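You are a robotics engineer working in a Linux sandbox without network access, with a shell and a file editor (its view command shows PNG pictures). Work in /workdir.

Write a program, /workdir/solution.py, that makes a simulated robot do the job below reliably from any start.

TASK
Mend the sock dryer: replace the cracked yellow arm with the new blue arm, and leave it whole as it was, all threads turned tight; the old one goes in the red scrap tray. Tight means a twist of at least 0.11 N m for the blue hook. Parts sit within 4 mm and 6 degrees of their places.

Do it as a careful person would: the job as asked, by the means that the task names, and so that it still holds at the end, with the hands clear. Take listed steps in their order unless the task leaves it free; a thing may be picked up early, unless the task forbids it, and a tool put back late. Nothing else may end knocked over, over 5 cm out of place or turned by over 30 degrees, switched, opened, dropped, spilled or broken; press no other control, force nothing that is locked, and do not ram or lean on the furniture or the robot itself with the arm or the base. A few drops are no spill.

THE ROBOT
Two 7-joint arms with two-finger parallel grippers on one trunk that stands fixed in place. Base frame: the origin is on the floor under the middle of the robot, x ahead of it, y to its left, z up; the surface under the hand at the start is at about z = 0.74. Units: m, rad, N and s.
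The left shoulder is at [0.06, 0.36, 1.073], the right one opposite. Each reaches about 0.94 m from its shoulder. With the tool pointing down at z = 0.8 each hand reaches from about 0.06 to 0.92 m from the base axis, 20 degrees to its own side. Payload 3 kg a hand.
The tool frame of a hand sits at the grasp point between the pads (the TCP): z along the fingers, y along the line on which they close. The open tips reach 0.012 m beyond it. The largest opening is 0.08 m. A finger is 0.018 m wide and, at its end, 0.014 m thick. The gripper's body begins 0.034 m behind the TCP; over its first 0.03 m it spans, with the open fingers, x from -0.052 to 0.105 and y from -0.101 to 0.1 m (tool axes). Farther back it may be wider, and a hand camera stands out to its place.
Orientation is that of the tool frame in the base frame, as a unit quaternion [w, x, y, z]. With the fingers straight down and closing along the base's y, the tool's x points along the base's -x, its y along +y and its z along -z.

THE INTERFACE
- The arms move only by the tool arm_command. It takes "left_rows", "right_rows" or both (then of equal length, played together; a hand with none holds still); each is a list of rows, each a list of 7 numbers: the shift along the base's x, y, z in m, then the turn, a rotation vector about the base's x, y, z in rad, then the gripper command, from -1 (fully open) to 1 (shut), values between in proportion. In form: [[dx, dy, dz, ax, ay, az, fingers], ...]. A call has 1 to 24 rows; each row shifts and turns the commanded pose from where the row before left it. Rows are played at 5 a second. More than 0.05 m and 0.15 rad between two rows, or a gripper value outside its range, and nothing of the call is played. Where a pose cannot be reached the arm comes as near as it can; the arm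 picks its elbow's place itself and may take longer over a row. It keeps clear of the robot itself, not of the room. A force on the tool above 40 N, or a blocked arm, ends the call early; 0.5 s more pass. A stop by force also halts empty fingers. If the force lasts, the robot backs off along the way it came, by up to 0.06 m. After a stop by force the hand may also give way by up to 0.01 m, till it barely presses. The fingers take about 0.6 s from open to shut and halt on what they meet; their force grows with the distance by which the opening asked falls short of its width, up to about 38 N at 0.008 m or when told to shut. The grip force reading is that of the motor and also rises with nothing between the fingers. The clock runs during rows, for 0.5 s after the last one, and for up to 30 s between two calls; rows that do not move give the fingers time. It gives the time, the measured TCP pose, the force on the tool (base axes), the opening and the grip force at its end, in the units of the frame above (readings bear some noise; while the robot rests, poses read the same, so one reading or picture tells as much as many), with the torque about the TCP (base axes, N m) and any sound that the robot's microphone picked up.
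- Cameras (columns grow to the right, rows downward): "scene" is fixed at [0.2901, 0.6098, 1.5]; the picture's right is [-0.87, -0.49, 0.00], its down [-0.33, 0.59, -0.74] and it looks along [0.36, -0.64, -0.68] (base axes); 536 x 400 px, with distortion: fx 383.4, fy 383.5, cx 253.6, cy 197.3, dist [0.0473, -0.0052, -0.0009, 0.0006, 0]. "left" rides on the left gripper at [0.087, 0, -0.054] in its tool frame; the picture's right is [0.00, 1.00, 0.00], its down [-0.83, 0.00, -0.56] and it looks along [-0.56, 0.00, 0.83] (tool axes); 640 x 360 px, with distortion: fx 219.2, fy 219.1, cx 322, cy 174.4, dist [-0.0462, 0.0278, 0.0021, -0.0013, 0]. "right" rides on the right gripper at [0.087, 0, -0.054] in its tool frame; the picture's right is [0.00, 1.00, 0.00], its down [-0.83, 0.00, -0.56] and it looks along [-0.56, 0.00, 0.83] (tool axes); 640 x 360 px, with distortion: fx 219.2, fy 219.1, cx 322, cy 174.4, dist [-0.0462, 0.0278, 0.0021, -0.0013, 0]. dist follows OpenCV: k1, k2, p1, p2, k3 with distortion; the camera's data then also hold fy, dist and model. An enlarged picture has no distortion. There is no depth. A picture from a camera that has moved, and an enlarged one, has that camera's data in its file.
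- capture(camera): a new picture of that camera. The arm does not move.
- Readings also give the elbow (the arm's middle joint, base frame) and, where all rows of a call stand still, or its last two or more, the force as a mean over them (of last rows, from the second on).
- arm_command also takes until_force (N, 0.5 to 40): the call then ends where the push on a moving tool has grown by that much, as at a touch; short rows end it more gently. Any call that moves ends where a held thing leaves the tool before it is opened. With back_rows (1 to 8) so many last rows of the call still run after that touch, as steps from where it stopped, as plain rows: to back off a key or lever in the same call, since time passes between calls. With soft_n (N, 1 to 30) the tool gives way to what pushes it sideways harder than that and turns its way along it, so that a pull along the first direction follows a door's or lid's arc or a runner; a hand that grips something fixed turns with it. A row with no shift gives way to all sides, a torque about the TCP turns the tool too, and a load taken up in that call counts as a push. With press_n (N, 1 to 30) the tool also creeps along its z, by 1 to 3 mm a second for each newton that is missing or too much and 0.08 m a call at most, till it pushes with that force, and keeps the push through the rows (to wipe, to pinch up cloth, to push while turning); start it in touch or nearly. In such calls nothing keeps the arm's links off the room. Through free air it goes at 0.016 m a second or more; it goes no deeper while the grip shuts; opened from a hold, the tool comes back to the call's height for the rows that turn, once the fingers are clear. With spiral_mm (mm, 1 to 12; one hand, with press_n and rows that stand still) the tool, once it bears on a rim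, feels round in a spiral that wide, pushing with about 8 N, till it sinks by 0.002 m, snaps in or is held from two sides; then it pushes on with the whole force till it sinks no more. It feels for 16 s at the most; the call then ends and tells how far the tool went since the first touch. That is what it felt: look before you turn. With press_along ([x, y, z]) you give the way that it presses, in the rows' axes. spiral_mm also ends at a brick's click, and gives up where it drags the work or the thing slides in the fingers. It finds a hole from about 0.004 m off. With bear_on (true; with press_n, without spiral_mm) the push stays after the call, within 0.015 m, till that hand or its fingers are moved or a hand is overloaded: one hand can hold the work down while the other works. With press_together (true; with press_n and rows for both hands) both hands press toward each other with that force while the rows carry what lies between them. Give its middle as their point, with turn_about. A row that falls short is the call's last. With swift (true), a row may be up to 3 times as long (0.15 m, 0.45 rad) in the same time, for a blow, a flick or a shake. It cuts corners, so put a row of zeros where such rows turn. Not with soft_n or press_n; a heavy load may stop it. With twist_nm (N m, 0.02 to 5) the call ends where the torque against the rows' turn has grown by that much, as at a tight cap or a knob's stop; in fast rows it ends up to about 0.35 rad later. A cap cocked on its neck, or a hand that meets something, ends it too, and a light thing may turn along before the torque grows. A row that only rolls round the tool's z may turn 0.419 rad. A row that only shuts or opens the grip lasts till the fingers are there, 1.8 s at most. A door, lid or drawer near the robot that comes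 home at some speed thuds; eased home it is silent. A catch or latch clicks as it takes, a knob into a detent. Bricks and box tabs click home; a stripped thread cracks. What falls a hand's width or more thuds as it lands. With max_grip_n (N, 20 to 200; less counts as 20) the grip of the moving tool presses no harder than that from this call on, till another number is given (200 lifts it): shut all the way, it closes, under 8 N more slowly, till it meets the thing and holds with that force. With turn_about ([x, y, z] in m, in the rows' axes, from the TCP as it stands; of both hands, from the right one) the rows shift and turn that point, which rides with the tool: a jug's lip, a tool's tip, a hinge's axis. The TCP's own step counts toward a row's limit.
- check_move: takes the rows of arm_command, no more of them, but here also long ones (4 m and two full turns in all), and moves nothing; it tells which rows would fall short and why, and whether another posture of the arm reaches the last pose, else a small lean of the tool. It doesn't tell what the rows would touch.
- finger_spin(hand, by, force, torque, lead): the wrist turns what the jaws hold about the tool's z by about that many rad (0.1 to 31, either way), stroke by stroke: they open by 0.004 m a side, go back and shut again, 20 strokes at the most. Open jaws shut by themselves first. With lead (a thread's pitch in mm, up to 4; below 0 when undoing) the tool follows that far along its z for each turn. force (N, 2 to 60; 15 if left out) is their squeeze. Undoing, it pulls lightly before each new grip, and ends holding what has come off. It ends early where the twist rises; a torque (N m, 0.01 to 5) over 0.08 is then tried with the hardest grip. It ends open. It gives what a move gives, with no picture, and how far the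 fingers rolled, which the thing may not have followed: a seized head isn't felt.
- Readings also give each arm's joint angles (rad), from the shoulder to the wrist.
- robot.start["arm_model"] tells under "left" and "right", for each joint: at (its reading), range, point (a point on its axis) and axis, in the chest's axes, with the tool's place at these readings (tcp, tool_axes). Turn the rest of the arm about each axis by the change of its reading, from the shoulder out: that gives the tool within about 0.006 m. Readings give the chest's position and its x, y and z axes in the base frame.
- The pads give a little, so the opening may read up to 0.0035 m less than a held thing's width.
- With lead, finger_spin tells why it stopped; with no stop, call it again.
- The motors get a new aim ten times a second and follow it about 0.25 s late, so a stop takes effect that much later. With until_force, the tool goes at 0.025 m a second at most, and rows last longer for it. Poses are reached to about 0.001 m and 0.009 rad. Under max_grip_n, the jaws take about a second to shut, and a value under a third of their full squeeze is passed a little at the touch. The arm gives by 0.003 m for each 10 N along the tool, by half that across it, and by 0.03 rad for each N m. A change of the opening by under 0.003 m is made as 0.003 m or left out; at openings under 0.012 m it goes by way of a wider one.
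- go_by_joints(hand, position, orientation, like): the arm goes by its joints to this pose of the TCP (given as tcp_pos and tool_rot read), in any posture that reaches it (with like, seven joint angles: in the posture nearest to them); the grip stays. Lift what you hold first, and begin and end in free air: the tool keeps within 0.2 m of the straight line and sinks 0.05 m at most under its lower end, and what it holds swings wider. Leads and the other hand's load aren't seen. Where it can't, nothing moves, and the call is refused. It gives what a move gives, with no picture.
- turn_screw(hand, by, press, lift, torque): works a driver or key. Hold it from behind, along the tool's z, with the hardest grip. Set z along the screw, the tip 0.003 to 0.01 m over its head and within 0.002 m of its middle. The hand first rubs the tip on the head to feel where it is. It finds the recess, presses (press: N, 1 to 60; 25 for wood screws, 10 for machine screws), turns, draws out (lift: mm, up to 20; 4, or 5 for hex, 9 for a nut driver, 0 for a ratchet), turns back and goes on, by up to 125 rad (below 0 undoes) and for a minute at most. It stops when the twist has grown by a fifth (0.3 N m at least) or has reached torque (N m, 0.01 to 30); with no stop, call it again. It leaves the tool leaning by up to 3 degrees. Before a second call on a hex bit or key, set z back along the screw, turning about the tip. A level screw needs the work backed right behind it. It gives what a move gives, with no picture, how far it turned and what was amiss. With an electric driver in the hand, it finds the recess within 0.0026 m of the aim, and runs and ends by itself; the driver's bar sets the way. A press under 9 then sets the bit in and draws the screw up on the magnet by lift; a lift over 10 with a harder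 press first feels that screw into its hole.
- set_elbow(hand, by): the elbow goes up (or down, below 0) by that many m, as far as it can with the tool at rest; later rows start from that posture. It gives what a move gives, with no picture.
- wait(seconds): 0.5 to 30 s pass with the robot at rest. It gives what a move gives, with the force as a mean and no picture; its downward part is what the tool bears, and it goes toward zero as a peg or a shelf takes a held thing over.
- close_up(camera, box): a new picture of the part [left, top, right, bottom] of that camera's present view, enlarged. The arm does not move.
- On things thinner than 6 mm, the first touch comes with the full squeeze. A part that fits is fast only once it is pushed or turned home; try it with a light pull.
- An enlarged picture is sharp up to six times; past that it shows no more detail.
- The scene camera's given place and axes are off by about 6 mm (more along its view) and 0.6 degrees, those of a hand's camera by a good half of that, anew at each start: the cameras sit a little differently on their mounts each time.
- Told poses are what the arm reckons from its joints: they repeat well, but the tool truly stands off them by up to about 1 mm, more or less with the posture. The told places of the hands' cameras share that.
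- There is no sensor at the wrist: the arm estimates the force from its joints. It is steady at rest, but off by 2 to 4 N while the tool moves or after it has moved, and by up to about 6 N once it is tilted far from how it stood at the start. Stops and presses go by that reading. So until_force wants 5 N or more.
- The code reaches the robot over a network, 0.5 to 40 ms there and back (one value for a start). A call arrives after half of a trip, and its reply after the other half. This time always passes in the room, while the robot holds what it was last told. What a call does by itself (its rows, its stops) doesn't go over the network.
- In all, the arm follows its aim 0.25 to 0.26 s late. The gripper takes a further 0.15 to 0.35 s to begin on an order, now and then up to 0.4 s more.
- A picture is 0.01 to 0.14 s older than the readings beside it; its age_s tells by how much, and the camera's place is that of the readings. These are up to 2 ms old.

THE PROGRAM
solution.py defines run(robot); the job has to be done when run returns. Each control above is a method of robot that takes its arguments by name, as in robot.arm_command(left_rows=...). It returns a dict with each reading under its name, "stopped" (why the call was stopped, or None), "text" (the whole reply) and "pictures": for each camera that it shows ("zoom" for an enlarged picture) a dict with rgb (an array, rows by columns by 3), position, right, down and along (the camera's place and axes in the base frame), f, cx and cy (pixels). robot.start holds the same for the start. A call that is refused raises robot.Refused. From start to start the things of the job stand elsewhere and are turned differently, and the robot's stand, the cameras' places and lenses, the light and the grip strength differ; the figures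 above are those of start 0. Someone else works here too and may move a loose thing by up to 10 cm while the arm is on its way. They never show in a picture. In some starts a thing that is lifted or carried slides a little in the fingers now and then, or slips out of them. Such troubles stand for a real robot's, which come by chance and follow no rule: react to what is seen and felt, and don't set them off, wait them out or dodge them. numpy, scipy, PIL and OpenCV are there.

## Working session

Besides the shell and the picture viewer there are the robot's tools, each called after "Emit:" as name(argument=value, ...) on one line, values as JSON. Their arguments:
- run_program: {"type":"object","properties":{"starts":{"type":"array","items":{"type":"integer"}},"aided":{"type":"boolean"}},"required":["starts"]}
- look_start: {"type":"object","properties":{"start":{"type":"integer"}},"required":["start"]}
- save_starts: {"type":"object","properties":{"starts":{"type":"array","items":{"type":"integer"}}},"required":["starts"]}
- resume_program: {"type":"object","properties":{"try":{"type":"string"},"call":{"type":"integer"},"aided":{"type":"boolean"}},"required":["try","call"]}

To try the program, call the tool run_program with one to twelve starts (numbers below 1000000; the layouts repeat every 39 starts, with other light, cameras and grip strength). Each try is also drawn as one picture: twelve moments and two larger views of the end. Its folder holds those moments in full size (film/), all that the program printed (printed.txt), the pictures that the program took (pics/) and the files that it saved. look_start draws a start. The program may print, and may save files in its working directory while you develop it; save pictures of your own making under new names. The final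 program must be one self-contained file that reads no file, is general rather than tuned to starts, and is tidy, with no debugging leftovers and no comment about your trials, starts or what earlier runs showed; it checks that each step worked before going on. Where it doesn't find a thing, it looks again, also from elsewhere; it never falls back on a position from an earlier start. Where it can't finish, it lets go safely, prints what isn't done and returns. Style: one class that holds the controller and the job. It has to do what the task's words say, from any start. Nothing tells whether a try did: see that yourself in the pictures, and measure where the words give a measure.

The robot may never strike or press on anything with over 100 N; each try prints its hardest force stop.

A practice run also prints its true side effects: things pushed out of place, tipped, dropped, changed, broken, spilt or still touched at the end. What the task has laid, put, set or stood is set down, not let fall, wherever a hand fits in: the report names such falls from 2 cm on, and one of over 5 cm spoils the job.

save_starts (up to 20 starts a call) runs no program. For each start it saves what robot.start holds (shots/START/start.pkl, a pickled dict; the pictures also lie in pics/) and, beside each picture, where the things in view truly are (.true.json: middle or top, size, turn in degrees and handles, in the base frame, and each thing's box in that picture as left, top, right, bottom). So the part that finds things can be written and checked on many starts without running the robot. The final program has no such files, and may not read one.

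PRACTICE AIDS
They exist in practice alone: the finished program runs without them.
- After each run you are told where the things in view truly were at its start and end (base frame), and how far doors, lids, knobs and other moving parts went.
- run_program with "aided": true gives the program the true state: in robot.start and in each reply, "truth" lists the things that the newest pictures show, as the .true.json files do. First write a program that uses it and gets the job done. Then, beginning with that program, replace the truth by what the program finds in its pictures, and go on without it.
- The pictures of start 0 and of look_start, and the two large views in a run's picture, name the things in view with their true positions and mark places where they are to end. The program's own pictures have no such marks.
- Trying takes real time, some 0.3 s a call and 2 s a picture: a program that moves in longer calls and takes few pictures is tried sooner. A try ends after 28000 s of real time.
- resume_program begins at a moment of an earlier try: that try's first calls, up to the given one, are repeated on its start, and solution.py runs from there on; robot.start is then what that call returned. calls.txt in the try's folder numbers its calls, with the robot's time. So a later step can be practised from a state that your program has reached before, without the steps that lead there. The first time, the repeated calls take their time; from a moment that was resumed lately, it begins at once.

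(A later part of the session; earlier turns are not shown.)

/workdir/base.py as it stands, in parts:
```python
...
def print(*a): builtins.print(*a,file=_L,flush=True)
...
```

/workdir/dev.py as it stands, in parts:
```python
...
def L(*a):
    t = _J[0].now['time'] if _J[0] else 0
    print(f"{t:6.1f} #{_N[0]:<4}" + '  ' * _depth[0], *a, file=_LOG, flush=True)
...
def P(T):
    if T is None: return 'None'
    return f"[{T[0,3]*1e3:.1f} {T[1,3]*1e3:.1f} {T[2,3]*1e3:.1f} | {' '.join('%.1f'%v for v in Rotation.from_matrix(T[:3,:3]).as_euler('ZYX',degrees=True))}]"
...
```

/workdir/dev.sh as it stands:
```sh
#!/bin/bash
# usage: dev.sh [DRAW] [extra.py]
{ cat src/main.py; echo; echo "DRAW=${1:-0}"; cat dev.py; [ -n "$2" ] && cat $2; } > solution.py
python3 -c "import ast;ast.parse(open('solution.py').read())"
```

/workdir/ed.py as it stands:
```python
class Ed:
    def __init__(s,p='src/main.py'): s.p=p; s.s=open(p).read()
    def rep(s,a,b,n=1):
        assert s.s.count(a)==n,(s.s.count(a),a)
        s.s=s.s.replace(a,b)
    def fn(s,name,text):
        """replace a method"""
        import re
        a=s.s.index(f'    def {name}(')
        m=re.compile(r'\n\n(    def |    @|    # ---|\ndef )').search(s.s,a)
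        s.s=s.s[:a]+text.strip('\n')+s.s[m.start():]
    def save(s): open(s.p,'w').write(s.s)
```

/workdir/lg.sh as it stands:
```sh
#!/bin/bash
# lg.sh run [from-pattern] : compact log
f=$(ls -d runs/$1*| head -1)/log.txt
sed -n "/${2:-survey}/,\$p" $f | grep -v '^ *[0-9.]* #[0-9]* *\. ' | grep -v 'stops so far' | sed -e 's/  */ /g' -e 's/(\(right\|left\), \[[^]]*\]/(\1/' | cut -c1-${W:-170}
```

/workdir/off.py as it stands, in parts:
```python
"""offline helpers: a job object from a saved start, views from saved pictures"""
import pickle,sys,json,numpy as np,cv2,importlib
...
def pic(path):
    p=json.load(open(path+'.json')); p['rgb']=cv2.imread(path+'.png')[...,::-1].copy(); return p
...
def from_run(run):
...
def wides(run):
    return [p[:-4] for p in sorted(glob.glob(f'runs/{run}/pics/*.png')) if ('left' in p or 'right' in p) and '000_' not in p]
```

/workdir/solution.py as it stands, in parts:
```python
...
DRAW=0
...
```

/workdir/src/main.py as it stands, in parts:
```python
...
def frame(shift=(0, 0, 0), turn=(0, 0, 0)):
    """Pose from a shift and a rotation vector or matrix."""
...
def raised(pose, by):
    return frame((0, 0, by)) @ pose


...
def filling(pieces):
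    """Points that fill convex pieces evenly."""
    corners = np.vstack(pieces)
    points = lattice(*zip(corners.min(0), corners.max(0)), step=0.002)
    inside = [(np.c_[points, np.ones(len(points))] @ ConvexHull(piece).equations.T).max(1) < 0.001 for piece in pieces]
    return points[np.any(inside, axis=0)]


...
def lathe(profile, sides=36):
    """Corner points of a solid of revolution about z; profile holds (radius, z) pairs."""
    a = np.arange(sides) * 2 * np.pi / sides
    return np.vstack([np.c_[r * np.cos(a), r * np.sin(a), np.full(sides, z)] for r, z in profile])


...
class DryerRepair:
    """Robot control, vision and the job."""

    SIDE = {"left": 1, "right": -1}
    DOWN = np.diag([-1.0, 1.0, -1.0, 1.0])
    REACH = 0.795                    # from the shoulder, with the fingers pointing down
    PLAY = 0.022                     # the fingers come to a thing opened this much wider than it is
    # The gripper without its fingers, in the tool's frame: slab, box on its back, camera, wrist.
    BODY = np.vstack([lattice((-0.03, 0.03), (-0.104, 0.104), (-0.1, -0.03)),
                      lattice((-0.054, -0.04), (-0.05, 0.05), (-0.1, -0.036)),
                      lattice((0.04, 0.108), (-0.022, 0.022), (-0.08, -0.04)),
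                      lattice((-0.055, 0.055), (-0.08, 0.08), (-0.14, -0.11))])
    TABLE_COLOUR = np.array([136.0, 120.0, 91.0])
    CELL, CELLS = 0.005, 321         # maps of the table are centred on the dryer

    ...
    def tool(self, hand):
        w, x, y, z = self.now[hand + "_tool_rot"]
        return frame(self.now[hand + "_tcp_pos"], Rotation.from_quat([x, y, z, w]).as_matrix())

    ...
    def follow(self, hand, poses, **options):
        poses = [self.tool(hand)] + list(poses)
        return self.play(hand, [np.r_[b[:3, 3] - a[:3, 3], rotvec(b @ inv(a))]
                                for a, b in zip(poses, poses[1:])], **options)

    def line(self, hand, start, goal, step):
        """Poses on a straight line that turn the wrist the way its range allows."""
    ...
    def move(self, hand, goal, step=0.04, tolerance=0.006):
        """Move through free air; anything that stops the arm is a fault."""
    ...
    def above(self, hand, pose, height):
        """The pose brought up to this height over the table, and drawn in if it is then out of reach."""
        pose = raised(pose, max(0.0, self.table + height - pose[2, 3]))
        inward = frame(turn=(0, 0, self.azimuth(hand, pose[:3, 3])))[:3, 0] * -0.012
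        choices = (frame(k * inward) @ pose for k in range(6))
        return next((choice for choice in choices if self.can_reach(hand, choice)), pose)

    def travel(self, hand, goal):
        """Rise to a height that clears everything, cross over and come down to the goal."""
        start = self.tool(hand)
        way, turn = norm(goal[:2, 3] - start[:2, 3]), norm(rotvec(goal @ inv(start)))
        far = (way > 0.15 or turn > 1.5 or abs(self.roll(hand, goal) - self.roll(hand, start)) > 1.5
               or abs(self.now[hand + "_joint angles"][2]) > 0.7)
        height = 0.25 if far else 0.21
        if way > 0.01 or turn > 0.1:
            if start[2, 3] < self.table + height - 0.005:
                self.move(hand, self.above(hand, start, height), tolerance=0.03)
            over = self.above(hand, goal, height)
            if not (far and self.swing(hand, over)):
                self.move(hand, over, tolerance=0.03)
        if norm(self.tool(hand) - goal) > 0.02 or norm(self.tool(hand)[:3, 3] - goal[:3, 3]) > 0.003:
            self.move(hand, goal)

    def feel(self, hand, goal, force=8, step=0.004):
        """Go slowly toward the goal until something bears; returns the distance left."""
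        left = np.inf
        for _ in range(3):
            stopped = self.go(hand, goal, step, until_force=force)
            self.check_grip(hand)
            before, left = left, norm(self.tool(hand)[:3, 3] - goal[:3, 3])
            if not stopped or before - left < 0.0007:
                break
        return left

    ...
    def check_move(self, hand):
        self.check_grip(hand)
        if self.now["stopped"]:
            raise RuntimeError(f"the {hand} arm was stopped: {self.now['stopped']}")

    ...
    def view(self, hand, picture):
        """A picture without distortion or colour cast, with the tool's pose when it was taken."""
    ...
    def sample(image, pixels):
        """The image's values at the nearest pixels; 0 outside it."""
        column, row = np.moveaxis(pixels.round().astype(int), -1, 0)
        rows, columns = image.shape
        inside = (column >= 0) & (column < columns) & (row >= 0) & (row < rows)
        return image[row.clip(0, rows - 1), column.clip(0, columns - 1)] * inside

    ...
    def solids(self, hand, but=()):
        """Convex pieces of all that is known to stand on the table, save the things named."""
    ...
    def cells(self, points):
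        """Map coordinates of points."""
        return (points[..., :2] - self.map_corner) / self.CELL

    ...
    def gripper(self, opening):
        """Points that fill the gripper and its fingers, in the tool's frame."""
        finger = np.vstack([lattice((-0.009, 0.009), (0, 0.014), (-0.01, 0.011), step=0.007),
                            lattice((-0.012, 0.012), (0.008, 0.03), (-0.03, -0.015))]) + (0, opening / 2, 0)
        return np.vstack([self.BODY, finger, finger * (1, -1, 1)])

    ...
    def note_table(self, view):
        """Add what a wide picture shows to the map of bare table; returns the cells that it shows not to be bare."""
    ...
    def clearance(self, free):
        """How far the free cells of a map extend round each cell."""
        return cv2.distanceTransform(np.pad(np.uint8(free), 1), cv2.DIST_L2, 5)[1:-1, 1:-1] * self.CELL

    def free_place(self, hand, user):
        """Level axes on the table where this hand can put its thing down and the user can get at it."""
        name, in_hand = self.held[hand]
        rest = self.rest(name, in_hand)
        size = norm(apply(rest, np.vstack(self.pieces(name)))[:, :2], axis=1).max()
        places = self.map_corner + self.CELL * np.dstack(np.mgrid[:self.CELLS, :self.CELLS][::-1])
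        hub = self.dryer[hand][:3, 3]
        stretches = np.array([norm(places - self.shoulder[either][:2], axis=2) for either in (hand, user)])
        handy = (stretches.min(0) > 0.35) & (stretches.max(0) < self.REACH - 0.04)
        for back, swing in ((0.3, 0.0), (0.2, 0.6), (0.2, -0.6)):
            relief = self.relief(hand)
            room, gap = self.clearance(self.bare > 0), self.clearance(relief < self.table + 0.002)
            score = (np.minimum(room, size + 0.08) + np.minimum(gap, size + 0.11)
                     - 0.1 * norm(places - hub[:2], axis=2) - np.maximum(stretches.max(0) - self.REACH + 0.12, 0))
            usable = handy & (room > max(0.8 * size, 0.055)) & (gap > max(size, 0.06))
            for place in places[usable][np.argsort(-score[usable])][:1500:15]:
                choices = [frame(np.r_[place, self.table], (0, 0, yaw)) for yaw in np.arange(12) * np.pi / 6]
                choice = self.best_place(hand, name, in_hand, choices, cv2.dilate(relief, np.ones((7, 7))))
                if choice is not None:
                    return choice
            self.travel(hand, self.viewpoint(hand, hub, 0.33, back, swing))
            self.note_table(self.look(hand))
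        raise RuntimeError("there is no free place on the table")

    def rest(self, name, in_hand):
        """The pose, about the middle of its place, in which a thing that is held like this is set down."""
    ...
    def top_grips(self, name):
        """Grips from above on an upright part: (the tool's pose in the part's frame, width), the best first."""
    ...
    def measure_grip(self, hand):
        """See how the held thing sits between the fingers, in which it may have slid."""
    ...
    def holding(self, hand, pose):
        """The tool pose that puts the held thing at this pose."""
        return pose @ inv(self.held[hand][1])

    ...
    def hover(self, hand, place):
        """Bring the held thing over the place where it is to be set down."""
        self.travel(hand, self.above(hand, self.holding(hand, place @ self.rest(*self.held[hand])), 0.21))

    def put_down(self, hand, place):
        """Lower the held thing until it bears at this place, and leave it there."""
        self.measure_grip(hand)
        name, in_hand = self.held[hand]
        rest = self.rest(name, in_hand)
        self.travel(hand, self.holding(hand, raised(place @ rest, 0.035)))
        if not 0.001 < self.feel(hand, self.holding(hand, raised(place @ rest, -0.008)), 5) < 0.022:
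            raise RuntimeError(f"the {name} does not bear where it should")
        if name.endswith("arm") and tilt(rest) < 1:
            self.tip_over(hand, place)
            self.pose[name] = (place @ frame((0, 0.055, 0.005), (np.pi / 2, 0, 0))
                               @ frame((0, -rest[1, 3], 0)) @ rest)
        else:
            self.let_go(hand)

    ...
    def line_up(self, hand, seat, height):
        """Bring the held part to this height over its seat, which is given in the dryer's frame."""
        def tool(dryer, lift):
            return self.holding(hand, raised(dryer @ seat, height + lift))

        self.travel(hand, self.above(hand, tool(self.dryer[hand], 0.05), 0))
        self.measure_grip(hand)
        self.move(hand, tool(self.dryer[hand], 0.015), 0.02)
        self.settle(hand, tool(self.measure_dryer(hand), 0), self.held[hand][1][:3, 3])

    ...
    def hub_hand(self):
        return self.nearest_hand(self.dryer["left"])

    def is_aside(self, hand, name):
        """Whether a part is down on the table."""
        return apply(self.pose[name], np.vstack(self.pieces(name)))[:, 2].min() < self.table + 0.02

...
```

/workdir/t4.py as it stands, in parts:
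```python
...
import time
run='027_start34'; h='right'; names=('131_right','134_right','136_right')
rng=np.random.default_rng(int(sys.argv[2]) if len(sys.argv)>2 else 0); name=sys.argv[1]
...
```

Emit:
run_program(starts=[13,23,24,25,26,27,28,29], aided=true)

```text
start 13: the program ran to its end; ended at 560 s after 350 calls; force stops 0; side effects: none; picture: runs/031_start13/film.png
truly, at the start (base frame, m): blue arm middle [0.78, -0.045, 0.785], turned -90.0 degrees; blue arm middle [0.862, 0.003, 0.785], turned -30.0 degrees; blue arm middle [0.862, 0.097, 0.785], turned 30.0 degrees; blue arm middle [0.78, 0.144, 0.785], turned 90.0 degrees; blue arm middle [0.773, -0.28, 0.797], turned 0.0 degrees; blue arm middle [0.698, 0.003, 0.785], turned -150.0 degrees; hub lid middle [0.78, 0.05, 0.83], turned -90.0 degrees; blue hook middle [0.78, 0.05, 0.882], turned -90.0 degrees; cracked yellow arm middle [0.698, 0.097, 0.785], turned 150.0 degrees; scrap tray top [0.78, 0.39, 0.744], turned -90.0 degrees; red scrap tray middle [0.78, 0.39, 0.755], turned -90.0 degrees
truly, at the end (base frame, m): blue arm middle [0.78, -0.045, 0.785], turned -90.0 degrees; blue arm middle [0.862, 0.002, 0.785], turned -30.0 degrees; blue arm middle [0.862, 0.097, 0.785], turned 30.0 degrees; blue arm middle [0.78, 0.144, 0.785], turned 90.0 degrees; blue arm middle [0.698, 0.098, 0.785], turned 150.0 degrees; blue arm middle [0.698, 0.003, 0.785], turned -150.0 degrees; hub lid middle [0.78, 0.05, 0.83], turned -94.0 degrees; blue hook middle [0.78, 0.05, 0.882], turned -88.0 degrees; cracked yellow arm middle [0.77, 0.362, 0.749], turned 176.0 degrees; scrap tray top [0.78, 0.39, 0.744], turned -90.0 degrees
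The dryer is mended and the old arm is in the tray.

start 23: the program ran to its end; ended at 600 s after 396 calls; force stops 0; side effects: none; picture: runs/031_start23/film.png
truly, at the start (base frame, m): blue arm middle [0.73, -0.245, 0.785], turned -90.0 degrees; blue arm middle [0.812, -0.197, 0.785], turned -30.0 degrees; blue arm middle [0.812, -0.103, 0.785], turned 30.0 degrees; blue arm middle [0.73, -0.056, 0.785], turned 90.0 degrees; blue arm middle [0.723, -0.48, 0.797], turned 0.0 degrees; blue arm middle [0.648, -0.197, 0.785], turned -150.0 degrees; hub lid middle [0.73, -0.15, 0.83], turned -90.0 degrees; blue hook middle [0.73, -0.15, 0.882], turned -90.0 degrees; cracked yellow arm middle [0.648, -0.103, 0.785], turned 150.0 degrees; scrap tray top [0.73, 0.19, 0.744], turned -90.0 degrees; red scrap tray middle [0.73, 0.19, 0.755], turned -90.0 degrees
truly, at the end (base frame, m): blue arm middle [0.73, -0.245, 0.785], turned -90.0 degrees; blue arm middle [0.812, -0.197, 0.785], turned -30.0 degrees; blue arm middle [0.812, -0.103, 0.785], turned 30.0 degrees; blue arm middle [0.73, -0.056, 0.785], turned 90.0 degrees; blue arm middle [0.649, -0.102, 0.785], turned 149.0 degrees; blue arm middle [0.648, -0.197, 0.785], turned -150.0 degrees; hub lid middle [0.729, -0.15, 0.83], turned -95.0 degrees; blue hook middle [0.73, -0.15, 0.882], turned -90.0 degrees; cracked yellow arm middle [0.726, 0.165, 0.749], turned -180.0 degrees; scrap tray top [0.73, 0.19, 0.744], turned -90.0 degrees
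Trouble: the lid slipped out of the right hand.
The dryer is mended and the old arm is in the tray.

start 24: the program ran to its end; ended at 595 s after 380 calls; force stops 0; side effects: none; picture: runs/031_start24/film.png
truly, at the start (base frame, m): blue arm middle [0.68, -0.145, 0.785], turned -90.0 degrees; blue arm middle [0.762, -0.097, 0.785], turned -30.0 degrees; blue arm middle [0.762, -0.003, 0.785], turned 30.0 degrees; blue arm middle [0.68, 0.044, 0.785], turned 90.0 degrees; blue arm middle [0.673, -0.38, 0.797], turned 0.0 degrees; blue arm middle [0.598, -0.097, 0.785], turned -150.0 degrees; hub lid middle [0.68, -0.05, 0.83], turned -90.0 degrees; blue hook middle [0.68, -0.05, 0.882], turned -90.0 degrees; cracked yellow arm middle [0.598, -0.003, 0.785], turned 150.0 degrees; scrap tray top [0.68, 0.29, 0.744], turned -90.0 degrees; red scrap tray middle [0.68, 0.29, 0.755], turned -90.0 degrees
truly, at the end (base frame, m): blue arm middle [0.68, -0.145, 0.785], turned -90.0 degrees; blue arm middle [0.762, -0.097, 0.785], turned -30.0 degrees; blue arm middle [0.762, -0.003, 0.785], turned 30.0 degrees; blue arm middle [0.68, 0.044, 0.785], turned 90.0 degrees; blue arm middle [0.598, -0.003, 0.785], turned 150.0 degrees; blue arm middle [0.598, -0.097, 0.785], turned -150.0 degrees; hub lid middle [0.681, -0.05, 0.83], turned -97.0 degrees; blue hook middle [0.68, -0.05, 0.882], turned -94.0 degrees; cracked yellow arm middle [0.678, 0.255, 0.749], turned 178.0 degrees; scrap tray top [0.68, 0.29, 0.744], turned -90.0 degrees
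The dryer is mended and the old arm is in the tray.

start 25: the program ran to its end; ended at 386 s after 251 calls; force stops 0; side effects: none; picture: runs/031_start25/film.png
truly, at the start (base frame, m): blue arm middle [0.68, -0.145, 0.785], turned -90.0 degrees; blue arm middle [0.762, -0.097, 0.785], turned -30.0 degrees; blue arm middle [0.762, -0.003, 0.785], turned 30.0 degrees; blue arm middle [0.68, 0.044, 0.785], turned 90.0 degrees; blue arm middle [0.673, -0.38, 0.797], turned 0.0 degrees; blue arm middle [0.598, -0.097, 0.785], turned -150.0 degrees; hub lid middle [0.68, -0.05, 0.83], turned -90.0 degrees; blue hook middle [0.68, -0.05, 0.882], turned -90.0 degrees; cracked yellow arm middle [0.598, -0.003, 0.785], turned 150.0 degrees; scrap tray top [0.68, 0.29, 0.744], turned -90.0 degrees; red scrap tray middle [0.68, 0.29, 0.755], turned -90.0 degrees
truly, at the end (base frame, m): 
Trouble: the lid slipped out of the right hand.
Trouble: neither hand can get at the lid.
Trouble: neither hand can get at the lid.
Trouble: neither hand can get at the lid.
Trouble: neither hand can get at the lid.
Trouble: neither hand can get at the lid.
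Trouble: neither hand can get at the lid.
Giving up: too much went wrong with the lid. Not done: put the lid back, screw the hook tight.

start 26: the program ran to its end; ended at 391 s after 249 calls; force stops 0; side effects: dryer arm on the floor; picture: runs/031_start26/film.png
truly, at the start (base frame, m): blue arm middle [0.68, -0.145, 0.785], turned -90.0 degrees; blue arm middle [0.762, -0.097, 0.785], turned -30.0 degrees; blue arm middle [0.762, -0.003, 0.785], turned 30.0 degrees; blue arm middle [0.68, 0.045, 0.785], turned 90.0 degrees; blue arm middle [0.673, -0.38, 0.797], turned 0.0 degrees; blue arm middle [0.598, -0.097, 0.785], turned -150.0 degrees; hub lid middle [0.68, -0.05, 0.83], turned -90.0 degrees; blue hook middle [0.68, -0.05, 0.882], turned -90.0 degrees; cracked yellow arm middle [0.598, -0.003, 0.785], turned 150.0 degrees; scrap tray top [0.68, 0.29, 0.744], turned -90.0 degrees; red scrap tray middle [0.68, 0.29, 0.755], turned -90.0 degrees
truly, at the end (base frame, m): blue arm middle [0.68, -0.144, 0.784], turned -90.0 degrees; blue arm middle [0.762, -0.097, 0.784], turned -30.0 degrees; blue arm middle [0.762, -0.003, 0.784], turned 30.0 degrees; blue arm middle [0.68, 0.044, 0.784], turned 90.0 degrees; blue arm middle [0.451, 0.177, 0.005], turned 52.0 degrees; blue arm middle [0.598, -0.097, 0.784], turned -150.0 degrees; hub lid middle [0.532, -0.562, 0.749], turned -150.0 degrees; blue hook middle [0.526, -0.258, 0.783], turned -120.0 degrees; cracked yellow arm middle [0.677, 0.263, 0.749], turned 179.0 degrees; scrap tray top [0.68, 0.29, 0.744], turned -90.0 degrees
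Trouble: the new arm slipped out of the right hand.
Giving up: the new arm was not found. Not done: fit the new arm, put the lid back, screw the hook tight.

start 27: the program ran to its end; ended at 555 s after 351 calls; force stops 0; side effects: none; picture: runs/031_start27/film.png
truly, at the start (base frame, m): blue arm middle [0.68, -0.245, 0.785], turned -90.0 degrees; blue arm middle [0.762, -0.197, 0.785], turned -30.0 degrees; blue arm middle [0.762, -0.103, 0.785], turned 30.0 degrees; blue arm middle [0.68, -0.056, 0.785], turned 90.0 degrees; blue arm middle [0.673, -0.48, 0.797], turned 0.0 degrees; blue arm middle [0.598, -0.197, 0.785], turned -150.0 degrees; hub lid middle [0.68, -0.15, 0.83], turned -90.0 degrees; blue hook middle [0.68, -0.15, 0.882], turned -90.0 degrees; cracked yellow arm middle [0.598, -0.103, 0.785], turned 150.0 degrees; scrap tray top [0.68, 0.19, 0.744], turned -90.0 degrees; red scrap tray middle [0.68, 0.19, 0.755], turned -90.0 degrees
truly, at the end (base frame, m): blue arm middle [0.68, -0.245, 0.785], turned -90.0 degrees; blue arm middle [0.762, -0.197, 0.785], turned -30.0 degrees; blue arm middle [0.762, -0.103, 0.785], turned 30.0 degrees; blue arm middle [0.68, -0.056, 0.785], turned 90.0 degrees; blue arm middle [0.598, -0.103, 0.785], turned 150.0 degrees; blue arm middle [0.598, -0.197, 0.785], turned -150.0 degrees; hub lid middle [0.68, -0.15, 0.83], turned -89.0 degrees; blue hook middle [0.68, -0.15, 0.882], turned -91.0 degrees; cracked yellow arm middle [0.677, 0.16, 0.749], turned 180.0 degrees; scrap tray top [0.68, 0.19, 0.744], turned -90.0 degrees
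The dryer is mended and the old arm is in the tray.

start 28: the program ran to its end; ended at 600 s after 383 calls; force stops 0; side effects: none; picture: runs/031_start28/film.png
truly, at the start (base frame, m): blue arm middle [0.68, -0.045, 0.785], turned -90.0 degrees; blue arm middle [0.762, 0.003, 0.785], turned -30.0 degrees; blue arm middle [0.762, 0.097, 0.785], turned 30.0 degrees; blue arm middle [0.68, 0.144, 0.785], turned 90.0 degrees; blue arm middle [0.673, -0.28, 0.797], turned 0.0 degrees; blue arm middle [0.598, 0.003, 0.785], turned -150.0 degrees; hub lid middle [0.68, 0.05, 0.83], turned -90.0 degrees; blue hook middle [0.68, 0.05, 0.882], turned -90.0 degrees; cracked yellow arm middle [0.598, 0.097, 0.785], turned 150.0 degrees; scrap tray top [0.68, 0.39, 0.744], turned -90.0 degrees; red scrap tray middle [0.68, 0.39, 0.755], turned -90.0 degrees
truly, at the end (base frame, m): blue arm middle [0.68, -0.045, 0.785], turned -90.0 degrees; blue arm middle [0.762, 0.003, 0.785], turned -30.0 degrees; blue arm middle [0.762, 0.097, 0.785], turned 30.0 degrees; blue arm middle [0.68, 0.144, 0.785], turned 90.0 degrees; blue arm middle [0.598, 0.097, 0.785], turned 150.0 degrees; blue arm middle [0.598, 0.003, 0.785], turned -150.0 degrees; hub lid middle [0.681, 0.05, 0.83], turned -81.0 degrees; blue hook middle [0.68, 0.05, 0.882], turned -93.0 degrees; cracked yellow arm middle [0.672, 0.358, 0.749], turned 177.0 degrees; scrap tray top [0.68, 0.39, 0.744], turned -90.0 degrees
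The dryer is mended and the old arm is in the tray.

start 29: the program ran to its end; ended at 561 s after 359 calls; force stops 0; side effects: none; picture: runs/031_start29/film.png
truly, at the start (base frame, m): blue arm middle [0.68, -0.145, 0.785], turned -90.0 degrees; blue arm middle [0.762, -0.097, 0.785], turned -30.0 degrees; blue arm middle [0.762, -0.003, 0.785], turned 30.0 degrees; blue arm middle [0.68, 0.044, 0.785], turned 90.0 degrees; blue arm middle [0.673, -0.38, 0.797], turned 0.0 degrees; blue arm middle [0.598, -0.097, 0.785], turned -150.0 degrees; hub lid middle [0.68, -0.05, 0.83], turned -90.0 degrees; blue hook middle [0.68, -0.05, 0.882], turned -90.0 degrees; cracked yellow arm middle [0.598, -0.003, 0.785], turned 150.0 degrees; scrap tray top [0.68, 0.29, 0.744], turned -90.0 degrees
truly, at the end (base frame, m): blue arm middle [0.68, -0.145, 0.785], turned -90.0 degrees; blue arm middle [0.762, -0.097, 0.785], turned -30.0 degrees; blue arm middle [0.762, -0.003, 0.785], turned 30.0 degrees; blue arm middle [0.68, 0.044, 0.785], turned 90.0 degrees; blue arm middle [0.598, -0.003, 0.785], turned 150.0 degrees; blue arm middle [0.598, -0.097, 0.785], turned -150.0 degrees; hub lid middle [0.68, -0.051, 0.83], turned -92.0 degrees; blue hook middle [0.68, -0.05, 0.882], turned -89.0 degrees; cracked yellow arm middle [0.675, 0.256, 0.749], turned 177.0 degrees; scrap tray top [0.68, 0.29, 0.744], turned -90.0 degrees
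The dryer is mended and the old arm is in the tray.
```

```bash
cd /workdir && W=200 ./lg.sh 031_start25 'fit_lid' | head -50; echo ------; W=200 ./lg.sh 031_start26 'fit_arm' | head -40; echo -----;  W=200 ./lg.sh 031_start23 | grep -B14 -A12 'slipped' | head -50
```

```text
 348.7 #225 > fit_lid(lid)
 348.7 #225 > fetch(lid, f, right)
 348.7 #225 < choose_grip() = (right, ([0.0 0.0 19.5 | 112.5 0.0 180.0], 0.0320)) 
 348.7 #225 > pick_up(right, lid, ([0.0 0.0 19.5 | 112.5 0.0 180.0], 0.0320))
 354.4 #229 < examine() = ([545.8 -597.5 739.8 | 90.3 -0.2 0.3], 0.9255) 
 355.3 #230 < settle(right) = None tcp [546.0 -597.4 789.6 | 22.8 0.1 0.1] F[-0.1, -0.3, 0.1] M[0.0, -0.23, -0.2] op 0.054
 357.8 #231 < feel(right) = 0.0004 tcp [546.3 -597.5 759.1 | 22.8 0.1 0.1] F[-0.1, 1.5, 0.9] M[-0.05, -0.12, 0.0] op 0.054
 362.4 #234 < feel(right, 15) = 0.0002 tcp [546.2 -597.7 774.0 | 22.8 0.4 0.5] F[0.3, 1.5, -0.3] M[-0.11, -0.2, -0.24] op 0.0298
 362.4 #234 < fetch = right 
 362.4 #234 > line_up(right, 0.0430)
 364.6 #236 STOP stopped (right hand): the held thing left the tool; the commanded pose is now the measured
 364.6 #236 TEXT ['stopped (right hand): the held thing left the tool; the commanded pose is now the measured one']
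 366.1 #236 ! line_up RuntimeError('the lid slipped out of the right hand')
 366.1 #236 ! fit_lid RuntimeError('the lid slipped out of the right hand')
 366.1 #236 > locate(right, lid)
 366.1 #236 > hunt(right, lid, [ 0.6944 -0.2867 0.9835])
 377.0 #243 < recognise() = ([683.7 -543.2 756.8 | 1.9 0.5 -177.9], 0.9608) 
 377.0 #243 < hunt = ([683.7 -543.2 756.8 | 1.9 0.5 -177.9], 0.9608) 
 377.0 #243 < is_fitted() = False 
 377.0 #243 > fit_lid(lid)
 377.0 #243 > fetch(lid, f, right)
 377.0 #243 ! choose_grip RuntimeError('neither hand can get at the lid')
 377.0 #243 ! fetch RuntimeError('neither hand can get at the lid')
 377.0 #243 ! fit_lid RuntimeError('neither hand can get at the lid')
 377.0 #243 > locate(right, lid)
 383.0 #245 < glance() = ([684.1 -541.8 756.9 | -98.1 1.9 179.1], 1.0000) 
 383.0 #245 < is_fitted() = False 
 383.0 #245 > fit_lid(lid)
 383.0 #245 > fetch(lid, f, right)
 383.0 #245 ! choose_grip RuntimeError('neither hand can get at the lid')
 383.0 #245 ! fetch RuntimeError('neither hand can get at the lid')
 383.0 #245 ! fit_lid RuntimeError('neither hand can get at the lid')
 383.0 #245 > locate(right, lid)
 383.0 #246 < glance() = ([684.0 -541.4 756.9 | -93.5 1.9 179.2], 1.0000) 
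 383.0 #246 < is_fitted() = False 
 383.0 #246 > fit_lid(lid)
 383.0 #246 > fetch(lid, f, right)
 383.0 #246 ! choose_grip RuntimeError('neither hand can get at the lid')
 383.0 #246 ! fetch RuntimeError('neither hand can get at the lid')
 383.0 #246 ! fit_lid RuntimeError('neither hand can get at the lid')
 383.0 #246 > locate(right, lid)
 383.0 #247 < glance() = ([684.0 -540.9 756.8 | -88.1 2.0 179.2], 1.0000) 
 383.0 #247 < is_fitted() = False 
 383.0 #247 > fit_lid(lid)
 383.0 #247 > fetch(lid, f, right)
 383.0 #247 ! choose_grip RuntimeError('neither hand can get at the lid')
 383.0 #247 ! fetch RuntimeError('neither hand can get at the lid')
 383.0 #247 ! fit_lid RuntimeError('neither hand can get at the lid')
 383.0 #247 > locate(right, lid)
 383.0 #248 < glance() = ([684.1 -541.0 756.7 | -81.2 2.0 179.4], 1.0000) 
------
 293.8 #187 > fit_arm(new arm)
 293.8 #187 > fetch(new arm, f, right)
 293.8 #187 < choose_grip() = (right, ([77.0 0.0 -7.0 | -0.0 0.0 180.0], 0.0100)) 
 293.8 #187 > pick_up(right, new arm, ([77.0 0.0 -7.0 | -0.0 0.0 180.0], 0.0100))
 302.0 #191 < examine() = ([593.9 -380.7 831.9 | -0.0 0.0 0.0], 0.9276) 
 306.6 #197 < settle(right) = None tcp [671.1 -380.4 855.6 | 180.0 0.0 -0.3] F[-1.6, 1.1, -2.3] M[0.02, -0.18, 0.13] op 0.0324
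 309.1 #198 < feel(right) = 0.0005 tcp [671.1 -380.3 824.7 | 180.0 -0.5 0.1] F[0.3, 0.8, -0.2] M[0.05, -0.05, 0.05] op 0.0324
 315.3 #201 < feel(right, 15) = 0.0005 tcp [671.1 -380.3 870.2 | 180.0 -0.3 0.1] F[0.8, -0.8, -2.4] M[0.03, 0.18, 0.12] op 0.0101
 315.3 #201 < fetch = right 
 315.3 #201 > find_socket(right)
 315.3 #201 > line_up(right, 0.0440)
 316.8 #203 STOP stopped (right hand): the held thing left the tool; the commanded pose is now the measured
 316.8 #203 TEXT ['heard: thud', 'stopped (right hand): the held thing left the tool; the commanded pose is now the measured one']
 319.6 #203 ! line_up RuntimeError('the new arm slipped out of the right hand')
 319.6 #203 ! find_socket RuntimeError('the new arm slipped out of the right hand')
 319.6 #203 ! fit_arm RuntimeError('the new arm slipped out of the right hand')
 319.6 #203 > locate(right, new arm)
 319.6 #203 > hunt(right, new arm, [ 0.6761 -0.2849 0.9783])
 319.6 #204 TEXT ['heard: thud, thud']
 326.3 #206 TRUTH blue arm [0.451, 0.177, 0.005] 52.0 90
 331.0 #210 < recognise() = (None, 0.0000) 
 331.0 #210 < hunt = (None, 0.0000) 
 331.0 #210 > hunt(right, new arm, [ 0.5795 -0.0513 0.82 ])
 341.1 #217 < recognise() = (None, 0.0000) 
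 341.1 #217 < hunt = (None, 0.0000) 
 341.1 #217 > hunt(right, new arm, [ 0.5795 -0.3513 0.82 ])
 351.3 #224 < recognise() = (None, 0.0000) 
 351.3 #224 < hunt = (None, 0.0000) 
 351.3 #224 > hunt(left, new arm, [0.5795 0.2487 0.82 ])
 362.7 #232 < recognise() = (None, 0.0000) 
 362.7 #232 < hunt = (None, 0.0000) 
 362.7 #232 > hunt(right, new arm, [ 0.7795 -0.2013 0.82 ])
 374.4 #240 < recognise() = (None, 0.0000) 
 374.4 #240 < hunt = (None, 0.0000) 
 374.4 #240 > hunt(left, new arm, [0.7795 0.0987 0.82 ])
 386.9 #248 < recognise() = ([1079.2 -47.8 896.7 | 151.5 -21.0 82.5], 0.1556) 
 386.9 #248 < hunt = ([1079.2 -47.8 896.7 | 151.5 -21.0 82.5], 0.1556) 
 386.9 #248 ! locate LookupError('the new arm was not found')
 386.9 #248 > withdraw()
 391.1 #249 cpu 8.604748472999999
-----
 342.7 #227 < glance() = ([579.2 -685.0 739.7 | 90.1 -0.1 0.2], 1.0000) 
 342.7 #227 < is_fitted() = False 
 342.7 #227 > fit_lid(lid)
 342.7 #227 > fetch(lid, f, right)
 342.7 #227 < choose_grip() = (right, ([0.0 0.0 19.5 | 112.5 0.0 180.0], 0.0320)) 
 342.7 #227 > pick_up(right, lid, ([0.0 0.0 19.5 | 112.5 0.0 180.0], 0.0320))
 348.6 #231 < examine() = ([578.7 -684.7 740.1 | 90.1 -0.0 0.2], 0.9247) 
 352.9 #237 < settle(right) = None tcp [578.6 -685.0 789.4 | 22.3 0.3 0.3] F[-3.8, 2.2, 1.4] M[-0.25, -0.5, 0.15] op 0.0539
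 355.4 #238 < feel(right) = 0.0010 tcp [579.4 -684.6 760.4 | 22.8 0.3 0.3] F[-2.7, 0.3, 1.4] M[-0.05, -0.34, 0.13] op 0.0539
 359.9 #241 < feel(right, 15) = 0.0010 tcp [579.7 -684.5 774.5 | 22.8 0.0 -0.1] F[-1.6, 1.5, -0.8] M[-0.14, -0.23, -0.1] op 0.0308
 359.9 #241 < fetch = right 
 359.9 #241 > line_up(right, 0.0430)
 359.9 #242 STOP stopped in row 6 (right hand): the held thing left the tool; the commanded pose is now the
 359.9 #242 TEXT ['heard: thud']
 361.4 #242 ! line_up RuntimeError('the lid slipped out of the right hand')
 361.4 #242 ! fit_lid RuntimeError('the lid slipped out of the right hand')
 361.4 #242 > locate(right, lid)
 361.4 #242 > hunt(right, lid, [ 0.5789 -0.6844 0.9294])
 367.7 #246 TRUTH hub lid [0.578, -0.682, 0.749] -160.0 0
 372.5 #250 < recognise() = ([578.1 -682.2 739.9 | -3.3 0.6 -0.2], 0.9136) 
 372.5 #250 < hunt = ([578.1 -682.2 739.9 | -3.3 0.6 -0.2], 0.9136) 
 372.5 #250 < is_fitted() = False 
 372.5 #250 > fit_lid(lid)
 372.5 #250 > fetch(lid, f, right)
 372.5 #250 < choose_grip() = (right, ([0.0 0.0 19.5 | 112.5 0.0 180.0], 0.0320)) 
 372.5 #250 > pick_up(right, lid, ([0.0 0.0 19.5 | 112.5 0.0 180.0], 0.0320))
 380.4 #254 < examine() = ([577.5 -682.3 740.4 | 90.3 0.1 0.3], 0.9081) 
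 382.5 #257 < settle(right) = None tcp [578.1 -682.3 789.7 | 22.8 0.4 0.1] F[-2.3, 1.2, 0.4] M[-0.11, -0.23, 0.1] op 0.0539
```

View /workdir/runs/031_start25/film.png

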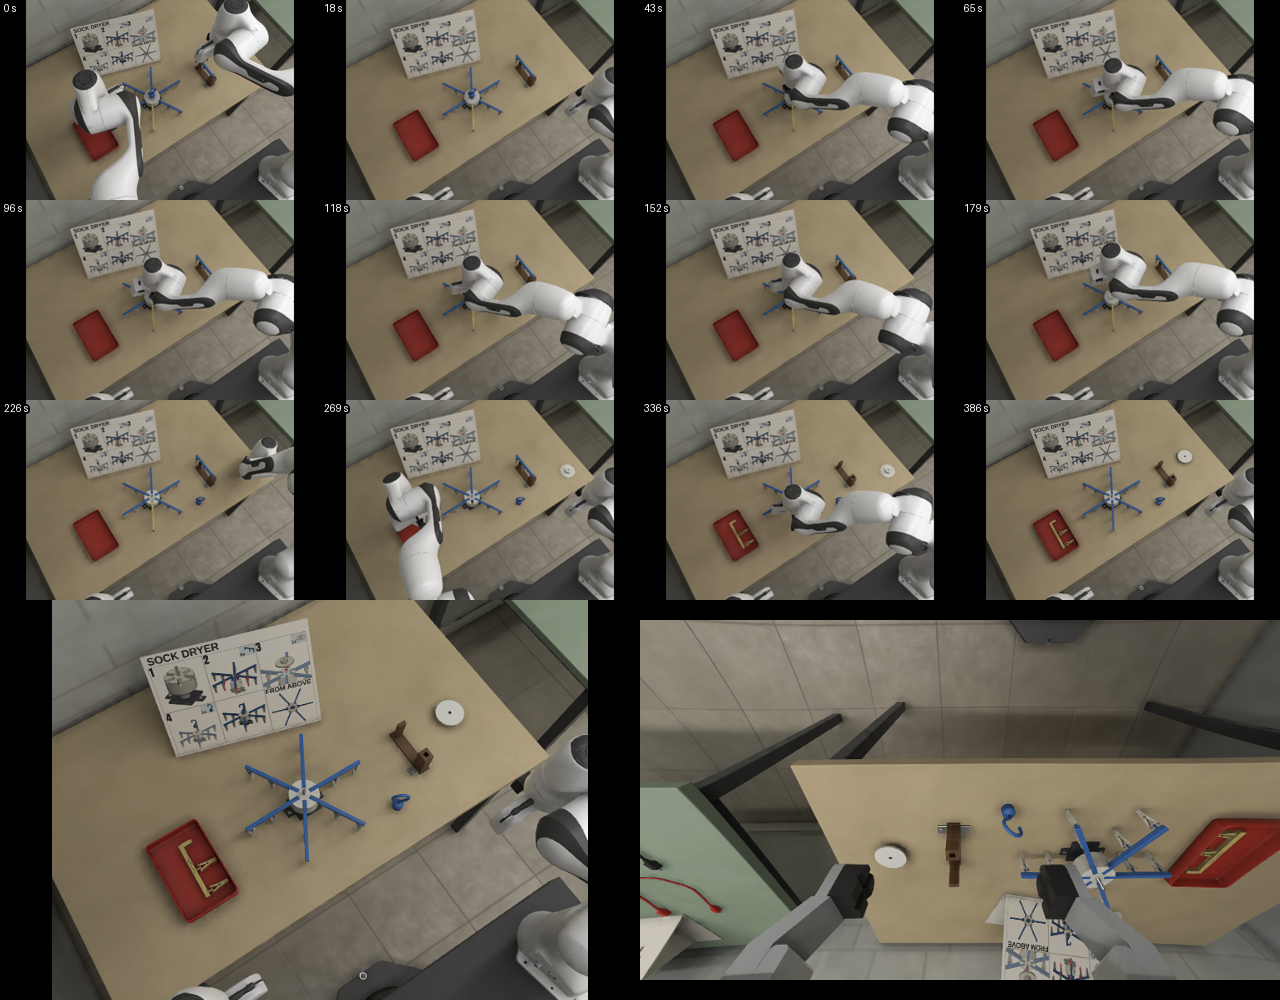

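```bash
cd /workdir
cat > /tmp/e.py <<'E'
from ed import Ed
e=Ed()
e.rep('''        """Rise to a height that clears everything, cross over and come down to the goal."""
        start = self.tool(hand)
''','''        """Rise to a height that clears everything, cross over and come down to the goal."""
        if hand in self.held:
            return self.carry(hand, goal)
        start = self.tool(hand)
''')
e.rep('''    def feel(self, hand, goal, force=8, step=0.004):
''','''    def carry(self, hand, goal):
        """Bring the held thing to the goal at an easy pace, no higher than is needed to clear what lies between."""
        name, in_hand = self.held[hand]
        points = np.vstack([self.gripper(self.width[hand]), apply(in_hand, filling(self.pieces(name)))])
        relief = cv2.dilate(self.relief(hand, doubt=0.1), np.ones((7, 7)))
        path = [self.tool(hand)] + self.line(hand, self.tool(hand), goal, 0.016)
        needs = np.array([(self.sample(relief, self.cells(placed)) - placed[:, 2]).max() + self.CLEARANCE
                          for placed in (apply(pose, points) for pose in path)])
        rows = np.arange(len(path))
        lifts = np.maximum((needs - 0.014 * np.abs(rows[:, None] - rows)).max(1), 0)
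        path = [raised(pose, lift) for pose, lift in zip(path, lifts)]
        if len(path) > 2:
            self.follow(hand, self.line(hand, self.tool(hand), path[0], 0.02) + path)
            self.check_move(hand)
        self.move(hand, goal, 0.02)

    def feel(self, hand, goal, force=8, step=0.004):
''')
e.rep('''    PLAY = 0.022  ''','''    CLEARANCE = 0.025                # between a carried thing and what it passes over
    PLAY = 0.022  ''')
e.fn('relief','''
    def relief(self, hand, but=(), doubt=0.0):
        """A map of the heights of all on the table, save the things named; loose ones may be off by the doubt."""
        tops = np.full(self.bare.shape, self.table, np.float32)
        pieces = self.solids(hand, but)
        if doubt:
            spread = lathe([(doubt, 0)], 12)[:, None]
            pieces += [(apply(pose, np.vstack(self.pieces(name))) + spread).reshape(-1, 3)
                       for name, pose in self.pose.items() if self.is_aside(hand, name)]
        for piece in sorted(pieces, key=lambda piece: piece[:, 2].max()):
            corners = cv2.convexHull(self.cells(piece).round().astype(np.int32))
            cv2.fillConvexPoly(tops, corners, float(piece[:, 2].max()))
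        return tops
''')
e.rep('''        self.travel(hand, self.above(hand, self.holding(hand, place @ self.rest(*self.held[hand])), 0.21))
''','''        self.carry(hand, self.holding(hand, raised(place @ self.rest(*self.held[hand]), 0.06)))
''')
e.rep('''        self.travel(hand, self.holding(hand, raised(place @ rest, 0.035)))
''','''        self.carry(hand, self.holding(hand, raised(place @ rest, 0.035)))
''')
e.rep('''        self.travel(hand, self.above(hand, tool(self.dryer[hand], 0.05), 0))
        self.measure_grip(hand)
        self.move(hand, tool(self.dryer[hand], 0.015), 0.02)
''','''        self.carry(hand, tool(self.dryer[hand], 0.018))
        self.measure_grip(hand)
        self.move(hand, tool(self.dryer[hand], 0.012), 0.02)
''')
e.rep('''            score = (np.minimum(room, size + 0.08) + np.minimum(gap, size + 0.11)
                     - 0.1 * norm(places - hub[:2], axis=2) - np.maximum(stretches.max(0) - self.REACH + 0.12, 0))
''','''            score = (np.minimum(room, size + 0.06) + 0.5 * np.minimum(gap, size + 0.07)
                     - 0.3 * norm(places - hub[:2], axis=2) - np.maximum(stretches.max(0) - self.REACH + 0.08, 0))
''')
e.save()
E
./py /tmp/e.py
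cat > /tmp/p.py <<'E'
from off import *
ims=[]
for run in ['031_start13','031_start23','031_start24','031_start27','031_start28','027_start34']:
    s=int(run.split('start')[1])
    try: j=from_run(run)
    except Exception as ex: print(run,repr(ex)); continue
    for p in wides(run)[:6]:
        h='left' if 'left' in p else 'right'; j.note_table(j.view(h,pic(p)))
    for h in j.SIDE: j.note_table(j.view(h,j.robot.start['pictures'][h]))
    h=j.hub_hand(); hub=j.dryer[h][:3,3]
    im=np.dstack([(j.bare>0)*120]*3).astype(np.uint8)
    for name in ('hook','lid'):
        g=j.top_grips(name)[0]; j.held[h]=(name,inv(g[0])); j.width[h]=g[1]; j.pose.pop(name)
        pl=j.free_place(h,h); j.held.pop(h); j.pose[name]=pl
        print(run,h,hub.round(2),name,(pl[:2,3]-hub[:2]).round(3))
    im[...,2]+=np.uint8((j.relief(h)>j.table+.002)*130)
    ims.append(cv2.resize(im[10:310,80:240].transpose(1,0,2)[::-1,::-1],None,fx=2,fy=2,interpolation=0))
while len(ims)<6: ims.append(ims[0]*0)
cv2.imwrite('/tmp/m.png',np.vstack([np.hstack(ims[:3]),np.hstack(ims[3:])]))
E
ls shots | wc -l; ./py /tmp/p.py
```

```text
40
031_start13 left [0.78 0.05 0.82] hook [-0.152  0.001]
031_start13 left [0.78 0.05 0.82] lid [-0.132  0.176]
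031_start23 right [ 0.73 -0.15  0.82] hook [-0.072 -0.124]
031_start23 right [ 0.73 -0.15  0.82] lid [-0.157  0.176]
031_start24 right [ 0.68 -0.05  0.82] hook [-0.073 -0.13 ]
031_start24 right [ 0.68 -0.05  0.82] lid [ 0.092 -0.225]
031_start27 right [ 0.68 -0.15  0.82] hook [-0.069 -0.123]
031_start27 right [ 0.68 -0.15  0.82] lid [-0.154  0.182]
031_start28 left [0.68 0.05 0.82] hook [-0.071  0.127]
031_start28 left [0.68 0.05 0.82] lid [-0.106 -0.183]
027_start34 right [ 0.78 -0.1   0.82] hook [-0.068 -0.119]
027_start34 right [ 0.78 -0.1   0.82] lid [-0.153  0.176]
```

View /tmp/m.png

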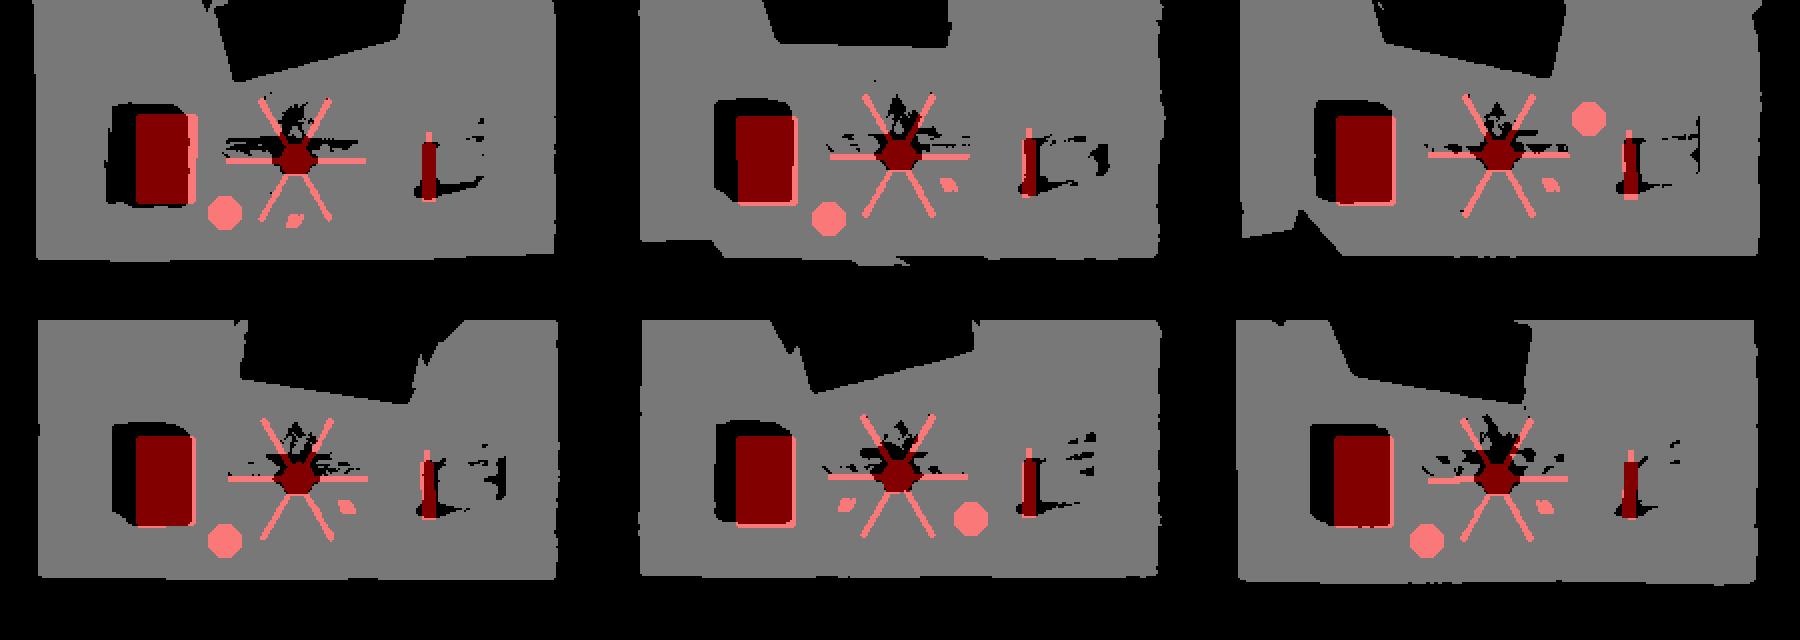

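```bash
cd /workdir && cat > /tmp/e.py <<'E'
from ed import Ed
e=Ed()
e.rep('''            room, gap = self.clearance(self.bare > 0), self.clearance(relief < self.table + 0.002)
            score = (np.minimum(room, size + 0.06) + 0.5 * np.minimum(gap, size + 0.07)
                     - 0.3 * norm(places - hub[:2], axis=2) - np.maximum(stretches.max(0) - self.REACH + 0.08, 0))
''','''            room = self.clearance(self.bare > 0)
            gap = self.clearance((relief < self.table + 0.002) & (way > self.STAR_RADIUS))
            score = (np.minimum(room, size + 0.06) + 0.5 * np.minimum(gap, size + 0.07)
                     - 0.3 * way - np.maximum(stretches.max(0) - self.REACH + 0.08, 0))
''')
e.rep('''        hub = self.dryer[hand][:3, 3]
        stretches = ''','''        hub = self.dryer[hand][:3, 3]
        way = norm(places - hub[:2], axis=2)
        stretches = ''')
e.rep('HUB_HEIGHT, SLOT_START, ARM_SAG = 0.081, 0.016, 0.025','HUB_HEIGHT, STAR_RADIUS, SLOT_START, ARM_SAG = 0.081, 0.173, 0.016, 0.025')
e.save()
E
./py /tmp/e.py; ./py /tmp/p.py
cat > drop.py <<'E'

# ---- induced drops: DROPS = {step number: probability}
import os
_rng = [None]; _step = [-1]; _armed = [False]
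_bring = DryerRepair.bring
def _bring2(self, *a):
    if _rng[0] is None: _rng[0] = np.random.default_rng(int(abs(self.robot.start['left_tcp_pos'][0] * 1e4)) + SEED)
    _step[0] += 1
    _armed[0] = _rng[0].random() < DROPS.get(_step[0], 0)
    return _bring(self, *a)
DryerRepair.bring = _bring2
_carry = DryerRepair.carry
def _carry2(self, hand, goal):
    if not _armed[0] or norm(goal[:2, 3] - self.tool(hand)[:2, 3]) < 0.08: return _carry(self, hand, goal)
    _armed[0] = False
    def play(hand, steps, **o):
        del self.play
        k = int(_rng[0].integers(0, len(steps) - 1))
        op = float(1 - (self.width[hand] + 0.014) / 0.04)
        rows = [[*map(float, s), 1.0 if i < k else op] for i, s in enumerate((list(steps) + [np.zeros(6)] * 3)[:k + 3])] + [[0.] * 6 + [op]] + [[0.] * 6 + [1.0]] * 3
        for i in range(0, len(rows), 24): self.now = self.robot.arm_command(**{hand + '_rows': rows[i:i + 24]})
        name, ih = self.held[hand]
        L('DROP', name, f'row {k}/{len(steps)} at', P(inv(frame(self.dryer[hand][:3, 3] - (0, 0, .081))) @ self.tool(hand) @ ih), 'hub', self.dryer[hand][:2, 3].round(3))
        return None
    self.play = play
    return _carry(self, hand, goal)
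DryerRepair.carry = _carry2
E
cat > dd.sh <<'E'
#!/bin/bash
# dd.sh DRAW SEED 'dict'
{ echo "SEED=$2; DROPS=$3"; cat drop.py; } > /tmp/drop_extra.py; ./dev.sh $1 /tmp/drop_extra.py
E
chmod +x dd.sh; ./dd.sh 0 1 '{0:1,1:1,2:1,3:1,4:1,5:1}'
```

```text
031_start13 left [0.78 0.05 0.82] hook [-0.167  0.196]
031_start13 left [0.78 0.05 0.82] lid [-0.157 -0.174]
031_start23 right [ 0.73 -0.15  0.82] hook [-0.167 -0.209]
031_start23 right [ 0.73 -0.15  0.82] lid [-0.162  0.186]
031_start24 right [ 0.68 -0.05  0.82] hook [-0.158 -0.215]
031_start24 right [ 0.68 -0.05  0.82] lid [ 0.092 -0.235]
031_start27 right [ 0.68 -0.15  0.82] hook [-0.154 -0.218]
031_start27 right [ 0.68 -0.15  0.82] lid [ 0.091 -0.228]
031_start28 left [0.68 0.05 0.82] hook [-0.156 -0.218]
031_start28 left [0.68 0.05 0.82] lid [-0.156  0.182]
027_start34 right [ 0.78 -0.1   0.82] hook [-0.153 -0.219]
027_start34 right [ 0.78 -0.1   0.82] lid [-0.158  0.181]
```

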